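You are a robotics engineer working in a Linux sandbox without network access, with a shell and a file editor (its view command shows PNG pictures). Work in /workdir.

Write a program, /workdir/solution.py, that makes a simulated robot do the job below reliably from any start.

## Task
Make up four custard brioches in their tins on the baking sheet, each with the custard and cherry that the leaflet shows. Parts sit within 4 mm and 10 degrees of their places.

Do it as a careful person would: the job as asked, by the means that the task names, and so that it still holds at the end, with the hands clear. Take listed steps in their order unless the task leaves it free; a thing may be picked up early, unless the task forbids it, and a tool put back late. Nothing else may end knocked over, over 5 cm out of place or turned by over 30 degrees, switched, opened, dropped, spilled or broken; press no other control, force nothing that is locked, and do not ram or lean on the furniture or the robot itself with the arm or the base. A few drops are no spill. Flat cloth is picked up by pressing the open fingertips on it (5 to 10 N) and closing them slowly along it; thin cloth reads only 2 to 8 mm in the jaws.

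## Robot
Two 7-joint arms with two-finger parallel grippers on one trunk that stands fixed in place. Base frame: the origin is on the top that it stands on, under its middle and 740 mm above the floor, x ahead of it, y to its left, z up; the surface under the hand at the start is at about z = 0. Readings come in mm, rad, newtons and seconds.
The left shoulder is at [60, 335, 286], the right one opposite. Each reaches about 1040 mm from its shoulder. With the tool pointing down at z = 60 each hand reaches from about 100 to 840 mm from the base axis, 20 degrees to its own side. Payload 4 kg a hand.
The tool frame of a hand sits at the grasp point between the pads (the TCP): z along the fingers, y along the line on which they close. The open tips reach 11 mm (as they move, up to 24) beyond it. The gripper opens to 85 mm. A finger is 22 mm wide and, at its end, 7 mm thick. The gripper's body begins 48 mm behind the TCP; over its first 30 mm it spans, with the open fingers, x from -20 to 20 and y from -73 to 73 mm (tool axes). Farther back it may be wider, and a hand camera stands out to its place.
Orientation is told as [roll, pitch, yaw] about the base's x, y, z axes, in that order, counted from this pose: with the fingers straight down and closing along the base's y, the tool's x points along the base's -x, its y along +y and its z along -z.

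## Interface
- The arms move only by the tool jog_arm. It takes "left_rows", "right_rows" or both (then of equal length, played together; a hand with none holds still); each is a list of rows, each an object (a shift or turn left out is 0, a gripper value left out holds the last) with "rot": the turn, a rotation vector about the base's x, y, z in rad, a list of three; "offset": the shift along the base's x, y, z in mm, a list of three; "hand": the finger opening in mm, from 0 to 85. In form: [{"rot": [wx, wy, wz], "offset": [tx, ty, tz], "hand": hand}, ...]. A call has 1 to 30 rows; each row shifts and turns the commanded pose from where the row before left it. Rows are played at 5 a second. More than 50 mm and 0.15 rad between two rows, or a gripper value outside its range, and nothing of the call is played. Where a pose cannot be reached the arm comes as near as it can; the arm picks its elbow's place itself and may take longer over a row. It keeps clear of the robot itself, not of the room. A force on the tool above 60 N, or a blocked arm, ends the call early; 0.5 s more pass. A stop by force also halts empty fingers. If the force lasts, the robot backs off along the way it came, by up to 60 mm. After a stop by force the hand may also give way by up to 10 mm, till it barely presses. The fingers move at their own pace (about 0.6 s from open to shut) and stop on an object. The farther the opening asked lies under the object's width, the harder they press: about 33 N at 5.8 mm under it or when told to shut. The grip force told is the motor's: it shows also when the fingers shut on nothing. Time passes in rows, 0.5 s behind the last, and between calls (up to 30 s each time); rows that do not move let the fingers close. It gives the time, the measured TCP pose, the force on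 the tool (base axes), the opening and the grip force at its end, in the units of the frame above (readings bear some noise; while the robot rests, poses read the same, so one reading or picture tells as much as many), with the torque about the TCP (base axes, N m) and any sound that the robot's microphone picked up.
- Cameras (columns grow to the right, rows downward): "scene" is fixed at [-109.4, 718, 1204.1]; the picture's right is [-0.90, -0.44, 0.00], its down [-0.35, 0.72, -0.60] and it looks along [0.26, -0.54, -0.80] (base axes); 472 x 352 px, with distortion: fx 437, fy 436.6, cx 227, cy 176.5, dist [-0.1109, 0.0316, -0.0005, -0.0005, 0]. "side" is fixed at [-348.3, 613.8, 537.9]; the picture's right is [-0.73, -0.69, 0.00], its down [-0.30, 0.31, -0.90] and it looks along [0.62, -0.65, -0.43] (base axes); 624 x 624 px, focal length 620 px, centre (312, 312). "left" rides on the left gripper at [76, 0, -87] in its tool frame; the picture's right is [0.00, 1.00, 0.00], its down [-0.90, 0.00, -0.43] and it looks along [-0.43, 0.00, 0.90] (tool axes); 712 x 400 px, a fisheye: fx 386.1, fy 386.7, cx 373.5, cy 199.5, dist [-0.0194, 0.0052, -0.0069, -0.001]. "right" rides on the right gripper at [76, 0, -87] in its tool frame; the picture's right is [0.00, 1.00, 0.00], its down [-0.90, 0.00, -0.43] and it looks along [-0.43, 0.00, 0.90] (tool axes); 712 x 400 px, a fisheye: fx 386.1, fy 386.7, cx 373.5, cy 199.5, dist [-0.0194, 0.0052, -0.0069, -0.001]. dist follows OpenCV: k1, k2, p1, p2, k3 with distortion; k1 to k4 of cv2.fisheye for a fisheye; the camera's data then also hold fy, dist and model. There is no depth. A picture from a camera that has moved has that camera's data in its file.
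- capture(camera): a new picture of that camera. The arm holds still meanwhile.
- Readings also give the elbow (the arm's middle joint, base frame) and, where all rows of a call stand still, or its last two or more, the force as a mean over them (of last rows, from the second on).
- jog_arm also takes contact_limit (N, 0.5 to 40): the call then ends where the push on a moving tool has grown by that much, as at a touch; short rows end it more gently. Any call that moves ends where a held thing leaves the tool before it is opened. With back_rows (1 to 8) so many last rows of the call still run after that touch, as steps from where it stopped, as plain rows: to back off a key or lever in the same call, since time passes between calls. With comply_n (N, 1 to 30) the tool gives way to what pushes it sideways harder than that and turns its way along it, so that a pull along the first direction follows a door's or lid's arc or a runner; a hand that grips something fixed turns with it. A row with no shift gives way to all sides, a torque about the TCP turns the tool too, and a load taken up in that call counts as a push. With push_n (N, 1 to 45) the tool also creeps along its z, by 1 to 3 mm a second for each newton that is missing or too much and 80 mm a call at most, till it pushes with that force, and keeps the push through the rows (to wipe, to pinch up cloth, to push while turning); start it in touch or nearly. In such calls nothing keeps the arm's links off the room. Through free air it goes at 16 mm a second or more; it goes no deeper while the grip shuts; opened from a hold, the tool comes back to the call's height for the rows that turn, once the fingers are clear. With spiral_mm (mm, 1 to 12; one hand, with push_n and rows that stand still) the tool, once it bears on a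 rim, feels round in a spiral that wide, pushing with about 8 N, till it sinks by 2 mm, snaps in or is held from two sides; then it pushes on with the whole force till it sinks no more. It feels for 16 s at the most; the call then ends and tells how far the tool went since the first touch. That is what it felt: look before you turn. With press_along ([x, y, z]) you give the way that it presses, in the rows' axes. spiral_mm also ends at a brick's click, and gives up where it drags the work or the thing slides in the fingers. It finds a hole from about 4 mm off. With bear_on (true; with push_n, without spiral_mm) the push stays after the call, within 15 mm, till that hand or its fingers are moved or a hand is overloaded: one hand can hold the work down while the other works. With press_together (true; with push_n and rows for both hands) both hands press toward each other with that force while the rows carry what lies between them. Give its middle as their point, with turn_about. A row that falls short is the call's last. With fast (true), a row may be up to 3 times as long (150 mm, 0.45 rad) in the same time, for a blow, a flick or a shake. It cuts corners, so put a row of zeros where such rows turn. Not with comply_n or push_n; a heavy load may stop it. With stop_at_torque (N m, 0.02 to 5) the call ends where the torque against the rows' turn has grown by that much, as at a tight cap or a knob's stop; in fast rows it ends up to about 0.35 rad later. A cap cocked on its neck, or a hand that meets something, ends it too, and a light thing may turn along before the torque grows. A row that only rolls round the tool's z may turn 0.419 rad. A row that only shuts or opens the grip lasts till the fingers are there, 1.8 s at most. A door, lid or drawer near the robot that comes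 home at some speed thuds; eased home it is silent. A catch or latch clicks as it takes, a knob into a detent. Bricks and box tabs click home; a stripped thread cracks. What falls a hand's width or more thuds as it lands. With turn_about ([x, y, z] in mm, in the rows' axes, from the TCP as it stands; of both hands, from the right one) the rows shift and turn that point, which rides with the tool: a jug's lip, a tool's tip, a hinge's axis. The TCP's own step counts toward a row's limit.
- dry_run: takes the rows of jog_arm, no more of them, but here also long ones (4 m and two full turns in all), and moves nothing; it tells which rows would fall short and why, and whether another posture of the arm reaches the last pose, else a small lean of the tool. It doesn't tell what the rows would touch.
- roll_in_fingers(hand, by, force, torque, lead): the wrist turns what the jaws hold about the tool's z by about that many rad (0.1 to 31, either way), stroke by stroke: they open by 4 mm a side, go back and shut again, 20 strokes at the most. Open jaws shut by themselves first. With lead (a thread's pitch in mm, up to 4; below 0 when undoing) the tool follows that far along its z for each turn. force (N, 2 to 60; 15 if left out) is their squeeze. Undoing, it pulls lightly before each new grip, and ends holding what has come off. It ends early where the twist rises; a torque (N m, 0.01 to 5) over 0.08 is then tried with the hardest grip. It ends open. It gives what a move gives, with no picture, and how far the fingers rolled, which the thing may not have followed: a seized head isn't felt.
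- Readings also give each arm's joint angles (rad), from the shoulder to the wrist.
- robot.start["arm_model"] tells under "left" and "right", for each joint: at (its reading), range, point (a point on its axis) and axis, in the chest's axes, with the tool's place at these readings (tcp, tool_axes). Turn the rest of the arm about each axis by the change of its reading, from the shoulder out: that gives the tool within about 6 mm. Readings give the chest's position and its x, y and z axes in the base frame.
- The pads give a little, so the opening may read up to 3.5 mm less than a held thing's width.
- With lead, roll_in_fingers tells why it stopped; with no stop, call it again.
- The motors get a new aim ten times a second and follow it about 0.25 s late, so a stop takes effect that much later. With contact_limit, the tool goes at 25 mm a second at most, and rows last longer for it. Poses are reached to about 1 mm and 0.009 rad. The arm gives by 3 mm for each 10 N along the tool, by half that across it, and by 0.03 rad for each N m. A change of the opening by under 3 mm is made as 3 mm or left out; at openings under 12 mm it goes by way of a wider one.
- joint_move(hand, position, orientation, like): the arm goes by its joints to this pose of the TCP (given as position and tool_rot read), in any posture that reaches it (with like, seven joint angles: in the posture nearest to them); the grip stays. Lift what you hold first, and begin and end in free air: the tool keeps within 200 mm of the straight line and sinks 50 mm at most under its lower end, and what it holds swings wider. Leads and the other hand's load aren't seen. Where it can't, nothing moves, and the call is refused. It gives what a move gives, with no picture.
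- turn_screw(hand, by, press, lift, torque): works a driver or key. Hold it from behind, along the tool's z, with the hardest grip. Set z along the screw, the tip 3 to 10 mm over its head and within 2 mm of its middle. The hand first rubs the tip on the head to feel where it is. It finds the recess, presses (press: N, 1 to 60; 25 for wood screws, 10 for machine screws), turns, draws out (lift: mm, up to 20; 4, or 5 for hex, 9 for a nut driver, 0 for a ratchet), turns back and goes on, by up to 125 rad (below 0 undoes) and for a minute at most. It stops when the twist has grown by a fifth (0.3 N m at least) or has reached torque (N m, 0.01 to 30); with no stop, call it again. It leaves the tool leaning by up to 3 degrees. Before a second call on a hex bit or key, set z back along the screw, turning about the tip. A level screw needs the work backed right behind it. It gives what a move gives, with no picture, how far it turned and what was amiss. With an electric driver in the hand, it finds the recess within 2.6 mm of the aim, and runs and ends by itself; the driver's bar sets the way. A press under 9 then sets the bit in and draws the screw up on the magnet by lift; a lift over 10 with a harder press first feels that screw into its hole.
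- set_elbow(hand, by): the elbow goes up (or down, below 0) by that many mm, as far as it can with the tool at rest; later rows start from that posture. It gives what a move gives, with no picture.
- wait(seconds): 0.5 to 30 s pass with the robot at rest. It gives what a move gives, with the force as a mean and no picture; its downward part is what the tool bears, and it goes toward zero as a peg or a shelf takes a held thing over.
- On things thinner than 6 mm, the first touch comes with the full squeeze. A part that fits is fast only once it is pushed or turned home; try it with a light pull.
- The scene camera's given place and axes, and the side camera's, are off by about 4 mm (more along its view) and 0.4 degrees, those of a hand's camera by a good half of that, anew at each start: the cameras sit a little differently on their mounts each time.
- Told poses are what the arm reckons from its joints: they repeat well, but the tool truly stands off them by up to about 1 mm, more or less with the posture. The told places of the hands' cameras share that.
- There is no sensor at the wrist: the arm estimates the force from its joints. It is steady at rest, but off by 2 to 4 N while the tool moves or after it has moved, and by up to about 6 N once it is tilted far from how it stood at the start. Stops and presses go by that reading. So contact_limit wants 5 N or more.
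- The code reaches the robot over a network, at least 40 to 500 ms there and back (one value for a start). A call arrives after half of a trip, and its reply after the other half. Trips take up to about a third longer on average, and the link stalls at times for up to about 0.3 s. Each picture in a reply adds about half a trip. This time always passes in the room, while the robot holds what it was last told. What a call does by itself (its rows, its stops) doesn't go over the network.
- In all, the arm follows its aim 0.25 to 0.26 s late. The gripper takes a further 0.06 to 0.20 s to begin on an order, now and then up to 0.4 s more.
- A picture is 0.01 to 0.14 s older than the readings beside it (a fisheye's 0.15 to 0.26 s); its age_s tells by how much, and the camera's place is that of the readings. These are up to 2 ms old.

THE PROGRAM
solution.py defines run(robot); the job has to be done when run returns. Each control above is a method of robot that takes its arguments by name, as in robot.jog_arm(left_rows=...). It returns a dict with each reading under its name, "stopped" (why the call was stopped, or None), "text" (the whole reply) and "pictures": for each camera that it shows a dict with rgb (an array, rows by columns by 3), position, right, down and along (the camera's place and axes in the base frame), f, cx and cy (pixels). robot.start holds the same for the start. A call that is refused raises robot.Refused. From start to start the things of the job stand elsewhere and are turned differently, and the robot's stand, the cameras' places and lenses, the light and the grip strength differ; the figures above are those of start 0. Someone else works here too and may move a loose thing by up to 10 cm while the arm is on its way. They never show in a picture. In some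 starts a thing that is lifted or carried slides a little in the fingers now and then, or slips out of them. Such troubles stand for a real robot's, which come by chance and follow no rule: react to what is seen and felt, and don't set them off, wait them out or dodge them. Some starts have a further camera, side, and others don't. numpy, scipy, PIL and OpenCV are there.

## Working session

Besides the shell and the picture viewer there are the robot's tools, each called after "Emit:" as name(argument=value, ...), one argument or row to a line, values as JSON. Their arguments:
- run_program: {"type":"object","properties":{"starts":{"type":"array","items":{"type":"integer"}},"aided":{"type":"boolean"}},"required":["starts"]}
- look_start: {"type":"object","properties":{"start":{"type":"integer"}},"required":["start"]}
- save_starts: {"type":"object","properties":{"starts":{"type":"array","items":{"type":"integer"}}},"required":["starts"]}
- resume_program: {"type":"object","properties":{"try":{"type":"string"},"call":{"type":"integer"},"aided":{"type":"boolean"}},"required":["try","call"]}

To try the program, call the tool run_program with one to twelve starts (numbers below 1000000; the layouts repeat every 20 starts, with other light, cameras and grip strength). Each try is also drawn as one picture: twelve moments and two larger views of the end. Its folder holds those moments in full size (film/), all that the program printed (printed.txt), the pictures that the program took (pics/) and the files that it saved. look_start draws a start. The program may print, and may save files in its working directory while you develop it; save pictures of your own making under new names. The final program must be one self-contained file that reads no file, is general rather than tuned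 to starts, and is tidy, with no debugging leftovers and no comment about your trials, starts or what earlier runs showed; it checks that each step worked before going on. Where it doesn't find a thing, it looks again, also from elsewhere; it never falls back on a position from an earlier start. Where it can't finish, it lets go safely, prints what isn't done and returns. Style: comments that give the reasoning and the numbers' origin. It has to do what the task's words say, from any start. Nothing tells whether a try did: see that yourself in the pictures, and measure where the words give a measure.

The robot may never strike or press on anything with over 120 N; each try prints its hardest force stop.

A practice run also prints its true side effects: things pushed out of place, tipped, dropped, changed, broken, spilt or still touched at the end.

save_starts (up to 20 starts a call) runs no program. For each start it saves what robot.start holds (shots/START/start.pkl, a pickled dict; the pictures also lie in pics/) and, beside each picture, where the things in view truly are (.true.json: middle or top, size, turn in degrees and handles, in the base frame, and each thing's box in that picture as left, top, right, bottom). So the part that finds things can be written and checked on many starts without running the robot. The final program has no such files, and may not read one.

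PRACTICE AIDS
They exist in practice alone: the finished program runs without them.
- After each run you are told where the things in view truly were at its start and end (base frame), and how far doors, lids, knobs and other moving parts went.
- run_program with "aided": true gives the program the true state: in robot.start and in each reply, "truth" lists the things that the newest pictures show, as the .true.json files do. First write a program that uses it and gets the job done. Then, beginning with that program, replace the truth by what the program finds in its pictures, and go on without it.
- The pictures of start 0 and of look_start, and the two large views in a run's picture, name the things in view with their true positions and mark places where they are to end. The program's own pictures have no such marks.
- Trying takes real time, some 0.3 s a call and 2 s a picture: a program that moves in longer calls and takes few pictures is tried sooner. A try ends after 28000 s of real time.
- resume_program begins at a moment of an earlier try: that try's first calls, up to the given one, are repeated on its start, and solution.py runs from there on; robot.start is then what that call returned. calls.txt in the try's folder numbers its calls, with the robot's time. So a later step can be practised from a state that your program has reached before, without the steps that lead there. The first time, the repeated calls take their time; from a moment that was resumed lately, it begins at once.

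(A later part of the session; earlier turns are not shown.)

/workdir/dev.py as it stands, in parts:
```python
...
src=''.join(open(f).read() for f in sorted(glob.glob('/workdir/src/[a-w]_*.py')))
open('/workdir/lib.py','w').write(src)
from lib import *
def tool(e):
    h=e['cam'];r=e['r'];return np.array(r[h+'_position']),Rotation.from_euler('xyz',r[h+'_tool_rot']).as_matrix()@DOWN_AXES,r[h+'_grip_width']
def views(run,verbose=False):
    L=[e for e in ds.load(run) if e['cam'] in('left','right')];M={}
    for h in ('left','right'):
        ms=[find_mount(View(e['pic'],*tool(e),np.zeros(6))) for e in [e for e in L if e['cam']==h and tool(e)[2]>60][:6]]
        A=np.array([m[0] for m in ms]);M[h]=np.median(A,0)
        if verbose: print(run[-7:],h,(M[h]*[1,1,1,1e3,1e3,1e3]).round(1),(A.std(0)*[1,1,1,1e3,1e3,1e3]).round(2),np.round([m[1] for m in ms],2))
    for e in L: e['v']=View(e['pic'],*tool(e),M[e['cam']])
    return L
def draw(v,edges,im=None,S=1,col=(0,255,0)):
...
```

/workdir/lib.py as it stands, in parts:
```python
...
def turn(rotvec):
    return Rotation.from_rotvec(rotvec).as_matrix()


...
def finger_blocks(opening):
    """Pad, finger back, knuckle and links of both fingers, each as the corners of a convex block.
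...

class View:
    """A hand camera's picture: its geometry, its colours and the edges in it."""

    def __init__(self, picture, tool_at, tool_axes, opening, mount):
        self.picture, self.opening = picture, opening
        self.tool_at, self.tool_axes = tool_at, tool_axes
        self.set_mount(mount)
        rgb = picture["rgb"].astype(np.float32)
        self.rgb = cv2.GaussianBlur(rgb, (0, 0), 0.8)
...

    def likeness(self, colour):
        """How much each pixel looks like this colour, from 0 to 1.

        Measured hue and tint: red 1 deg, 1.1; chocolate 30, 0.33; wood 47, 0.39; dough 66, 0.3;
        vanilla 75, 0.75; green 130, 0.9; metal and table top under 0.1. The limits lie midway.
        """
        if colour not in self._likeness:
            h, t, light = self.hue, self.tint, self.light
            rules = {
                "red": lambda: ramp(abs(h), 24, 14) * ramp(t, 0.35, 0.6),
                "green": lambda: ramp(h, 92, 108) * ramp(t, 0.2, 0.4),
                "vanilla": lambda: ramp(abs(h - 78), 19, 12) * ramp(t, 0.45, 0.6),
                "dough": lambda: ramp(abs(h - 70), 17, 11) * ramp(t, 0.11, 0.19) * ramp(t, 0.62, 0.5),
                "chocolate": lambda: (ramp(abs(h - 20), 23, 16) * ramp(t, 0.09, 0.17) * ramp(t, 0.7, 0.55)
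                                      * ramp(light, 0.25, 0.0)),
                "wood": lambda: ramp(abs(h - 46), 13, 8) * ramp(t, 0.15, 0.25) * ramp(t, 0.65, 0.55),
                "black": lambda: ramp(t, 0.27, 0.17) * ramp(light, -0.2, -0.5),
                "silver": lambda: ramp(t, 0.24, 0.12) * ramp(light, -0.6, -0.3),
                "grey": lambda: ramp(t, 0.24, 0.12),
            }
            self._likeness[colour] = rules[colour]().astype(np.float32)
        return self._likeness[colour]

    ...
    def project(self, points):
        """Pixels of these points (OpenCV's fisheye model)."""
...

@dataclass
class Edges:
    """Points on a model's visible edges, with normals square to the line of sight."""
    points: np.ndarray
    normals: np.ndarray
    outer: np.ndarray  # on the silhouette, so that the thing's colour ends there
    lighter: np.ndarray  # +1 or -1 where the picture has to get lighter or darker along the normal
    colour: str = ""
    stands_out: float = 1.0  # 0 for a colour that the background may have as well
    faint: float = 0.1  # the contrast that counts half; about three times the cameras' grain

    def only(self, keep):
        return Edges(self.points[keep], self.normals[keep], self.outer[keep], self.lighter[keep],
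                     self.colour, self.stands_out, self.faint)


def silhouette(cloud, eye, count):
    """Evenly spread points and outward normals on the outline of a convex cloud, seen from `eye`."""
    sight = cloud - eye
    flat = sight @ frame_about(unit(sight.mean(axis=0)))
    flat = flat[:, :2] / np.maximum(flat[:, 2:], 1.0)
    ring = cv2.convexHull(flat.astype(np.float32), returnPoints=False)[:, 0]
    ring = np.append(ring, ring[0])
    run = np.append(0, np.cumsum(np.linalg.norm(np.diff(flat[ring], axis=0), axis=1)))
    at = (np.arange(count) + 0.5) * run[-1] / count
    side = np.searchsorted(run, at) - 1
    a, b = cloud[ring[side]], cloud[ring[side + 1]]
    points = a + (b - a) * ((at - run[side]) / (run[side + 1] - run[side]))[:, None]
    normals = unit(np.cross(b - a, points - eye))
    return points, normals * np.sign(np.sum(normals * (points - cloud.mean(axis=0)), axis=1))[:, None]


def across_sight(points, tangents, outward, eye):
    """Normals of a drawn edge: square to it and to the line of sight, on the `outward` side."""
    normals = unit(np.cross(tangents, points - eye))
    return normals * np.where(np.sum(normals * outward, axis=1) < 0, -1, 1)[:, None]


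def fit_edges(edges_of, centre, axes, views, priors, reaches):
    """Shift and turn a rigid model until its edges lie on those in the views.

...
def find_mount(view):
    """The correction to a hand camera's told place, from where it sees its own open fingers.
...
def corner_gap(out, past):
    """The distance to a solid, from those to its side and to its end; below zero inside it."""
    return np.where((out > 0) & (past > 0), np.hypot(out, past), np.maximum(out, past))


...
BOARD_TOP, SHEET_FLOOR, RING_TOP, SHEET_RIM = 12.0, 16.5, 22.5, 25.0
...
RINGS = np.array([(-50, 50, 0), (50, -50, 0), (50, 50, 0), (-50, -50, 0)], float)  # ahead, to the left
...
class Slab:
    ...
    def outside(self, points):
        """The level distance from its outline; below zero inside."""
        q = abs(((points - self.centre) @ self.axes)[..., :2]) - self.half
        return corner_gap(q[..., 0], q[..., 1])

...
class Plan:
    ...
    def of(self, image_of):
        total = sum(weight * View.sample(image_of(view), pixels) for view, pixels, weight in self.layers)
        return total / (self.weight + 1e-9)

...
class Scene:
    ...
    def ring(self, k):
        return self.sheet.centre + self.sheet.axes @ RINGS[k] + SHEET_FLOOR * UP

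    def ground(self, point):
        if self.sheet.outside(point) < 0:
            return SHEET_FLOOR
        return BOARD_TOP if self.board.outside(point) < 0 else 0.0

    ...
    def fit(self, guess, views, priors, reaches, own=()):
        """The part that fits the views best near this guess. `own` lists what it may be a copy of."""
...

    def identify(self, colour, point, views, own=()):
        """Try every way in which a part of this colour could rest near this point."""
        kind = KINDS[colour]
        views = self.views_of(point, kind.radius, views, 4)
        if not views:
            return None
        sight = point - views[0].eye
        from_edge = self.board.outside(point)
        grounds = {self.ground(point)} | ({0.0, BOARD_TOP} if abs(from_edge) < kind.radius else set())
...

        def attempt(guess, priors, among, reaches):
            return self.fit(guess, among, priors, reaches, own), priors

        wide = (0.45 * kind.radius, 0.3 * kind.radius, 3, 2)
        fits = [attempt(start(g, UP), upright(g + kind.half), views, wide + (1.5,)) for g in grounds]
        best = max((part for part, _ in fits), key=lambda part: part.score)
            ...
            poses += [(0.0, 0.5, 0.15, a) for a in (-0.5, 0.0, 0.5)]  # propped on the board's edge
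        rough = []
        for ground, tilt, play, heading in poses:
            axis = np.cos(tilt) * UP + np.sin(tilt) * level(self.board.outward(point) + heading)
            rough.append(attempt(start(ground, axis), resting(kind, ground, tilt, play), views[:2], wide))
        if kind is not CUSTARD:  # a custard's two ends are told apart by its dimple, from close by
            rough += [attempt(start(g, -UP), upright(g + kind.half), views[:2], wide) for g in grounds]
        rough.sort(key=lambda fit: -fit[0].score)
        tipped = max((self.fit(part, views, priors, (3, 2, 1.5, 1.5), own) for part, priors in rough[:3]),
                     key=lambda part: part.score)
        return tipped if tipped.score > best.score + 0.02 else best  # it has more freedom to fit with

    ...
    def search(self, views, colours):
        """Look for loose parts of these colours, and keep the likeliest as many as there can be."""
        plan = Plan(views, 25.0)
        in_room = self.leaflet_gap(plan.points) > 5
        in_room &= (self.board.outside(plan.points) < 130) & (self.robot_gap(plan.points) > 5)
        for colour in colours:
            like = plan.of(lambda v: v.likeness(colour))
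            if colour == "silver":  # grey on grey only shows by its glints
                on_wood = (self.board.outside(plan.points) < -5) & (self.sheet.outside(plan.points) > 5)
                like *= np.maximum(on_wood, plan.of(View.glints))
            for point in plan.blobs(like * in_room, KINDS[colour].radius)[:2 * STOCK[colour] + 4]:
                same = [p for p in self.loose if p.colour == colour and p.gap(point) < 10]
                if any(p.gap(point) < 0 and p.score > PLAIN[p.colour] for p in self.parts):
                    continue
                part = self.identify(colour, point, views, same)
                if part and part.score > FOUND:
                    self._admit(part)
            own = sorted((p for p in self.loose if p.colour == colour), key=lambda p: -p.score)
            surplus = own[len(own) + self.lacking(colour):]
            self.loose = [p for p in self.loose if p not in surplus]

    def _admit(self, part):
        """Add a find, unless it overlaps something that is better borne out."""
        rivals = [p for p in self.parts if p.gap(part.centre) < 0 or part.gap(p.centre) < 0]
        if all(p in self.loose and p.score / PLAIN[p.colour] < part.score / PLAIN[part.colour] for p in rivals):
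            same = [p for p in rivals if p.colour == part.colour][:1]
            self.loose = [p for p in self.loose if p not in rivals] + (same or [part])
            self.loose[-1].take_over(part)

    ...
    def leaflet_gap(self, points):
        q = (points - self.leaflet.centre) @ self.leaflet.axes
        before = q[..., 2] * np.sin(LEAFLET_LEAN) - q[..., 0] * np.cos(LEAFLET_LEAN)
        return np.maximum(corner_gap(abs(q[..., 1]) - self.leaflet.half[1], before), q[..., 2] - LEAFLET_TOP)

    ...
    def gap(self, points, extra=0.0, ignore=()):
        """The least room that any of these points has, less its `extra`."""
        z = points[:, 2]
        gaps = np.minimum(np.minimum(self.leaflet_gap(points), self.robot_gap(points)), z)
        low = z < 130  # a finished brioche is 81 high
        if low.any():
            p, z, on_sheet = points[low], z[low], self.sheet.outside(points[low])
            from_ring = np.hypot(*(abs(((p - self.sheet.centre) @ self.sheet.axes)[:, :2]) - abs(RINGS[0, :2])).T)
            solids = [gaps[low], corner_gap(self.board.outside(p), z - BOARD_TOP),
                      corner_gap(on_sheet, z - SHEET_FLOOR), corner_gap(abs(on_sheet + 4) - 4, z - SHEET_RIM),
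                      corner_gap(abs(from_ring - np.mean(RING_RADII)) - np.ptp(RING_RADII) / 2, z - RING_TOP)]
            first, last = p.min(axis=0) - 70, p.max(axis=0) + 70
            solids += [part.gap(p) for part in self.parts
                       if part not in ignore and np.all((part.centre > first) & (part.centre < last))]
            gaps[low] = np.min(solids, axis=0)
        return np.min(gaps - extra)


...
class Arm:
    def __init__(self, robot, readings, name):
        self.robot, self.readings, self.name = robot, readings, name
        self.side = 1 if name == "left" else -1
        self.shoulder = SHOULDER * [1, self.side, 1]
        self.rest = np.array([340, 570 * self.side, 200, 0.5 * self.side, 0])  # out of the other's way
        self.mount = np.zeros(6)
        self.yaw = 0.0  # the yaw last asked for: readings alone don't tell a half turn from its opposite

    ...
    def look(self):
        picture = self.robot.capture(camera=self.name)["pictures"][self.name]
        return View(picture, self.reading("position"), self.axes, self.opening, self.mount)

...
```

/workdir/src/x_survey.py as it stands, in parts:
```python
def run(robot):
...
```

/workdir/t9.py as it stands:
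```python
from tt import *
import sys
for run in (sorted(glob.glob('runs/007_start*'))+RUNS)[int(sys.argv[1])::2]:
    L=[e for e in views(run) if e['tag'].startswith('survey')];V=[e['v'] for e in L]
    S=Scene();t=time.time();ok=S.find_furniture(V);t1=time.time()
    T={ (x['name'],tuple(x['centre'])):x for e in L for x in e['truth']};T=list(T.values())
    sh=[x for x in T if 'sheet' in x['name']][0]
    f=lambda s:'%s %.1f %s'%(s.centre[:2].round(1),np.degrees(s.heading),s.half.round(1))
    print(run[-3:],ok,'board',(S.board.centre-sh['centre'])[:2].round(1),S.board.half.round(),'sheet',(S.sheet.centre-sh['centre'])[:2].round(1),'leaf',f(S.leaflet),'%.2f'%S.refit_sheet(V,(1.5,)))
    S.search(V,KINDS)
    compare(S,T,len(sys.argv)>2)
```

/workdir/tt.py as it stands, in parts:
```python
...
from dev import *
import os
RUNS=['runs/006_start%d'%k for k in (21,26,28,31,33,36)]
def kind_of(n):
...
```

View /workdir/m0.png

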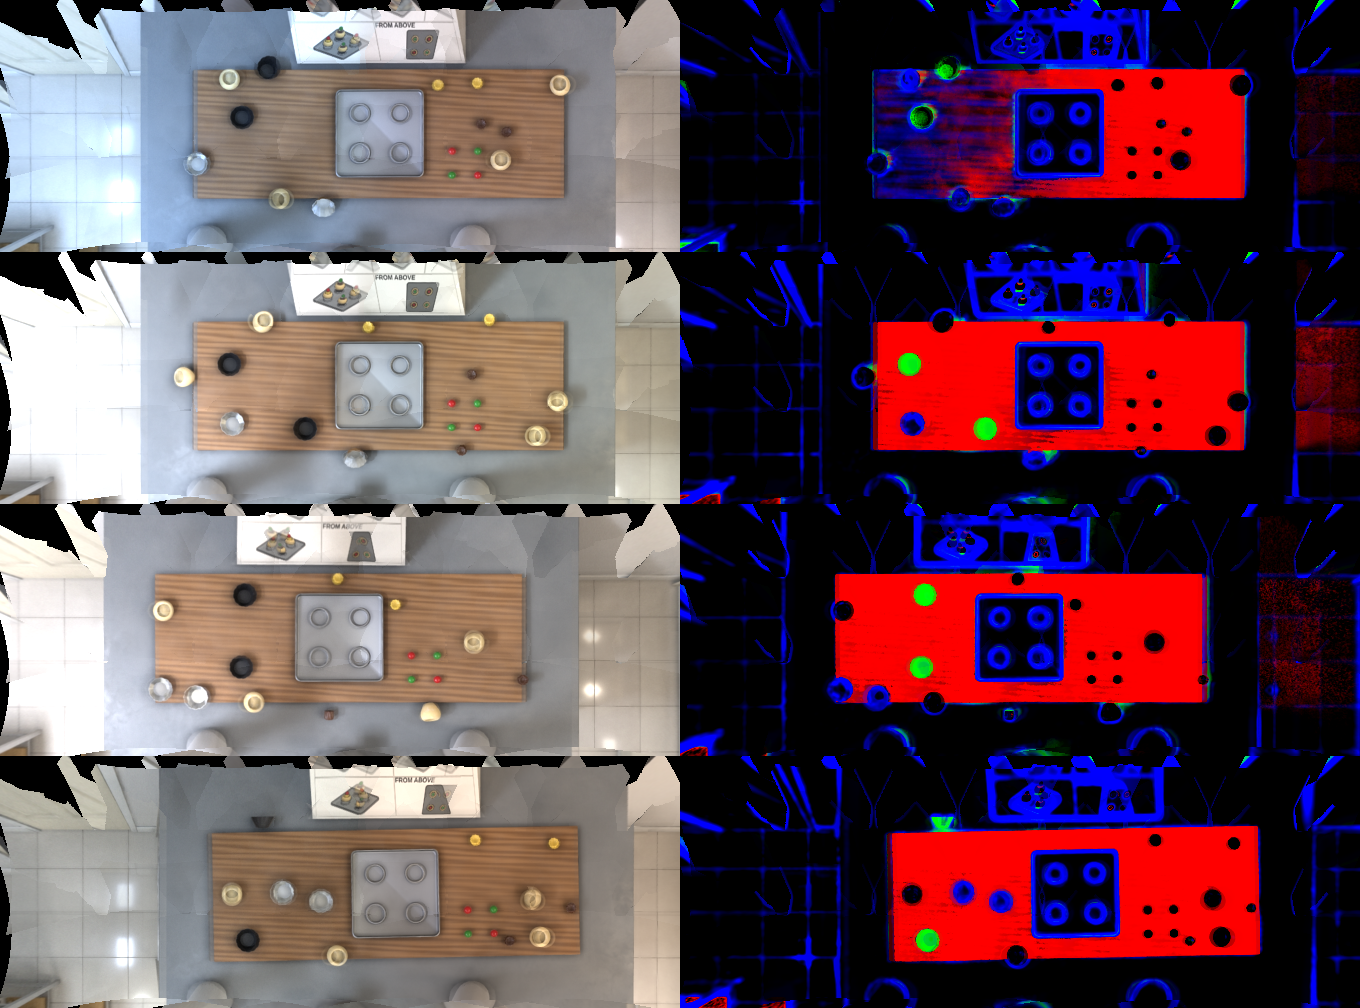

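```bash
cd /workdir && python3 - <<'E'
s=open('src/b_view.py').read()
a=s.index("class View:");b=s.index("    def likeness(self")
s=s[:a]+'''@dataclass
class Lens:
    """What sets one hand camera apart from its told data."""
    mount: np.ndarray  # a shift and a turn, in the tool's axes
    cast: np.ndarray  # its log R/G and log G/B for grey things


class View:
    """A hand camera's picture: its geometry, its colours and the edges in it."""

    def __init__(self, picture, tool_at, tool_axes, opening, lens):
        self.picture, self.opening = picture, opening
        self.tool_at, self.tool_axes = tool_at, tool_axes
        self.rgb = cv2.GaussianBlur(picture["rgb"].astype(np.float32), (0, 0), 0.8)
        self.correct(lens)

    def correct(self, lens):
        p = self.picture
        self.eye = p["position"] + self.tool_axes @ lens.mount[:3]
        self.axes = np.array([p["right"], p["down"], p["along"]]) @ turn(self.tool_axes @ lens.mount[3:]).T
        hidden = np.zeros(p["rgb"].shape[:2], np.uint8)
        for block in finger_blocks(self.opening):
            hull = cv2.convexHull(self.project(self.tool_at + block @ self.tool_axes.T).round().astype(np.int32))
            cv2.fillConvexPoly(hidden, hull, 1)
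        self.clear = cv2.dilate(hidden, np.ones((7, 7), np.uint8)) == 0
        self._balance(lens.cast)
        self._likeness = {}

    def ratios(self):
        """Log R/G, log G/B and log brightness: shade changes only the last."""
        log = np.log(cv2.GaussianBlur(self.rgb, (0, 0), 0.75) + 6)
        return log[..., 0] - log[..., 1], log[..., 1] - log[..., 2], log.mean(axis=2)

    def _balance(self, cast):
        """Brightness, hue and tint, with the board as the reference.

        The board is the commonest warm colour in every view. Against the grey table its ratios are
        R/G = e^0.27 and G/B = e^0.28, which takes out each picture's exposure and local light.
        """
        red, yellow, light = self.ratios()
        red, yellow = red - float(cast[0]), yellow - float(cast[1])
        wood = self.clear & (red > 0.15) & (red < 0.5) & (yellow > 0.1) & (yellow < 0.5)
        if wood.sum() > 8000:
            red, yellow = red - np.median(red[wood]) + 0.27, yellow - np.median(yellow[wood]) + 0.28
            self.light = light - np.median(light[wood])
        else:
            self.light = light - np.median(light[self.clear]) + 0.2  # the grey top is that much lighter
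        self.hue = np.degrees(np.arctan2(yellow, red))
        self.tint = np.hypot(red, yellow)

'''+s[b:]
s+='''

def calibrate(views):
    """A camera's Lens, from its views of the whole table with the fingers open."""
    mounts, scores = map(np.array, zip(*(find_mount(view) for view in views)))
    # Table and sheet are the coolest large surfaces and fill well over a third of these views.
    ratios = np.vstack([np.dstack(view.ratios()[:2])[view.clear][::7] for view in views])
    warmth = ratios.sum(axis=1)
    low, high = np.percentile(warmth, (5, 35))
    return Lens(np.median(mounts[scores > 0.85 * scores.max()], axis=0),
                np.median(ratios[(warmth > low) & (warmth < high)], axis=0))
'''
open('src/b_view.py','w').write(s)

s=open('src/e_arm.py').read()
s=s.replace("self.mount = np.zeros(6)","self.lens = Lens(np.zeros(6), np.zeros(2))").replace("self.opening, self.mount)","self.opening, self.lens)")
open('src/e_arm.py','w').write(s)

s=open('dev.py').read()
a=s.index("    for h in ('left','right'):");b=s.index("    return L")
s=s[:a]+'''    Z=Lens(np.zeros(6),np.zeros(2))
    for h in ('left','right'):
        M[h]=calibrate([View(e['pic'],*tool(e),Z) for e in [e for e in L if e['cam']==h and tool(e)[2]>60][:6]])
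        if verbose: print(run[-7:],h,(M[h].mount*[1,1,1,1e3,1e3,1e3]).round(1),M[h].cast.round(2))
    if keep: L=[e for e in L if keep(e)]
    for e in L: e['v']=View(e['pic'],*tool(e),M[e['cam']])
'''+s[b:]
s=s.replace("def views(run,verbose=False):","def views(run,verbose=False,keep=None):")
s=s.replace("open('/workdir/lib.py','w').write(src)","import os\nif not os.path.exists('/workdir/lib.py') or open('/workdir/lib.py').read()!=src: open('/workdir/lib.py','w').write(src)")
open('dev.py','w').write(s)

s=open('src/d_scene.py').read()
s=s.replace('''        def attempt(guess, priors, among, reaches):
            return self.fit(guess, among, priors, reaches, own), priors
''','''        def attempt(guess, priors, among, reaches):
            part = self.fit(guess, among, priors, reaches, own)
            part.score *= self.could_rest(part)
            return part, priors
''')
s=s.replace('''        tipped = max((self.fit(part, views, priors, (3, 2, 1.5, 1.5), own) for part, priors in rough[:3]),''','''        tipped = max((attempt(part, priors, views, (3, 2, 1.5, 1.5))[0] for part, priors in rough[:3]),''')
s=s.replace('''    def identify(self, colour''','''    def could_rest(self, part):
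        """A part is neither inside the board or the leaflet nor held up by thin air."""
        cloud = part.cloud()
        inside = min(corner_gap(self.board.outside(cloud), cloud[:, 2] - BOARD_TOP).min(), self.leaflet_gap(cloud).min())
        foot = cloud[cloud[:, 2] < cloud[:, 2].min() + 2]
        return inside > -5 and (foot[0, 2] < 5 or self.board.outside(foot).min() < -2)

    def identify(self, colour''')
s=s.replace('''                on_wood = (self.board.outside(plan.points) < -5) & (self.sheet.outside(plan.points) > 5)
                like *= np.maximum(on_wood, plan.of(View.glints))
''','''                on_wood = (self.board.outside(plan.points) < -5) & (self.sheet.outside(plan.points) > 5)
                like *= np.maximum(on_wood, plan.of(View.glints) * ~self._glints_anyway(plan.points))
''')
s=s.replace('''    def _admit(self, part):''','''    def _glints_anyway(self, points):
        """The sheet's rim, its rings and the leaflet's foot."""
        return ((abs(self.sheet.outside(points) + 6) < 14) | (abs(self.from_rings(points) - 22) < 7)
                | (self.leaflet.outside(points) < 18))

    def _admit(self, part):''')
s=s.replace('''    def ground(self, point):''','''    def from_rings(self, points):
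        """The level distance from the middle of the nearest ring."""
        return np.linalg.norm(abs(((points - self.sheet.centre) @ self.sheet.axes)[..., :2]) - abs(RINGS[0, :2]), axis=-1)

    def ground(self, point):''')
s=s.replace('''            from_ring = np.hypot(*(abs(((p - self.sheet.centre) @ self.sheet.axes)[:, :2]) - abs(RINGS[0, :2])).T)
''','''            from_ring = self.from_rings(p)
''')
open('src/d_scene.py','w').write(s)
E
python3 -c "import dev"; export OMP_NUM_THREADS=1; python3 t9.py 0 > o0 & python3 t9.py 1 > o1; wait; cat o0 o1 | cut -c1-100 | grep -B1 "^   "
```

```text
100 True board [ 1.2 -1.2] [165. 460.] sheet [ 0.5 -0.8] leaf [532.5 -96.3] 0.2 [  0.  209.8] 0.78
   MISSING silver tin [165.  40.  19.] 26
   EXTRA silver tin [ 502. -258.   33.] tilt 64 score 0.48
--
104 True board [ 0.3 -1.3] [164. 461.] sheet [-0.1 -0.3] leaf [527.  -97.8] 2.3 [  0.  208.8] 0.76
   BAD silver tin         [484. 199.  20.] err [ 6.8 -3.5 13. ] tilt 64/33 az -151 score 0.37
--
117 True board [ 0.2 -0.8] [165. 459.] sheet [0.1 1. ] leaf [ 534.4 -140.3] 1.3 [  0.  208.7] 0.68
   MISSING black tin [515. 193.  20.] 65
--
101 True board [-0.5 -0.5] [164. 460.] sheet [-0.4  0.8] leaf [533.7 -39.1] -1.1 [  0.  208.2] 0.76
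   MISSING silver tin [419.  353.   24.5] 0
   MISSING black tin [201.  327.   24.5] 0
   EXTRA silver tin [201. 327.  24.] tilt 0 score 0.78
103 True board [-1.2 -2.5] [165. 461.] sheet [-0.5 -0.5] leaf [531.2 103.1] 0.0 [  0.  209.4] 0.86
   MISSING silver tin [167. 114.  19.] 29
   EXTRA silver tin [536. 661.  21.] tilt 64 score 0.48
--
109 True board [ 0.  -1.2] [164. 462.] sheet [-1.4  0.4] leaf [537.6 -42.6] 0.5 [  0.  206.1] 0.60
   BAD silver tin         [281. 424.  19.] err [4.9 1.5 5.5] tilt 179/27 az -93 score 0.45
115 True board [-0.  -0.4] [164. 460.] sheet [ 1.  -0.5] leaf [530.9  -3.7] -0.2 [  0. 210.] 0.70
   BAD silver tin         [393. 478.  19.] err [6.8 8.8 2.2] tilt 65/26 az -147 score 0.45
--
t31 True board [-0.6 -1.4] [164. 460.] sheet [-0.1  0.5] leaf [ 533.8 -158.8] 0.0 [  0. 205.] 0.79
   MISSING silver tin [364. 324.  19.] 27
```

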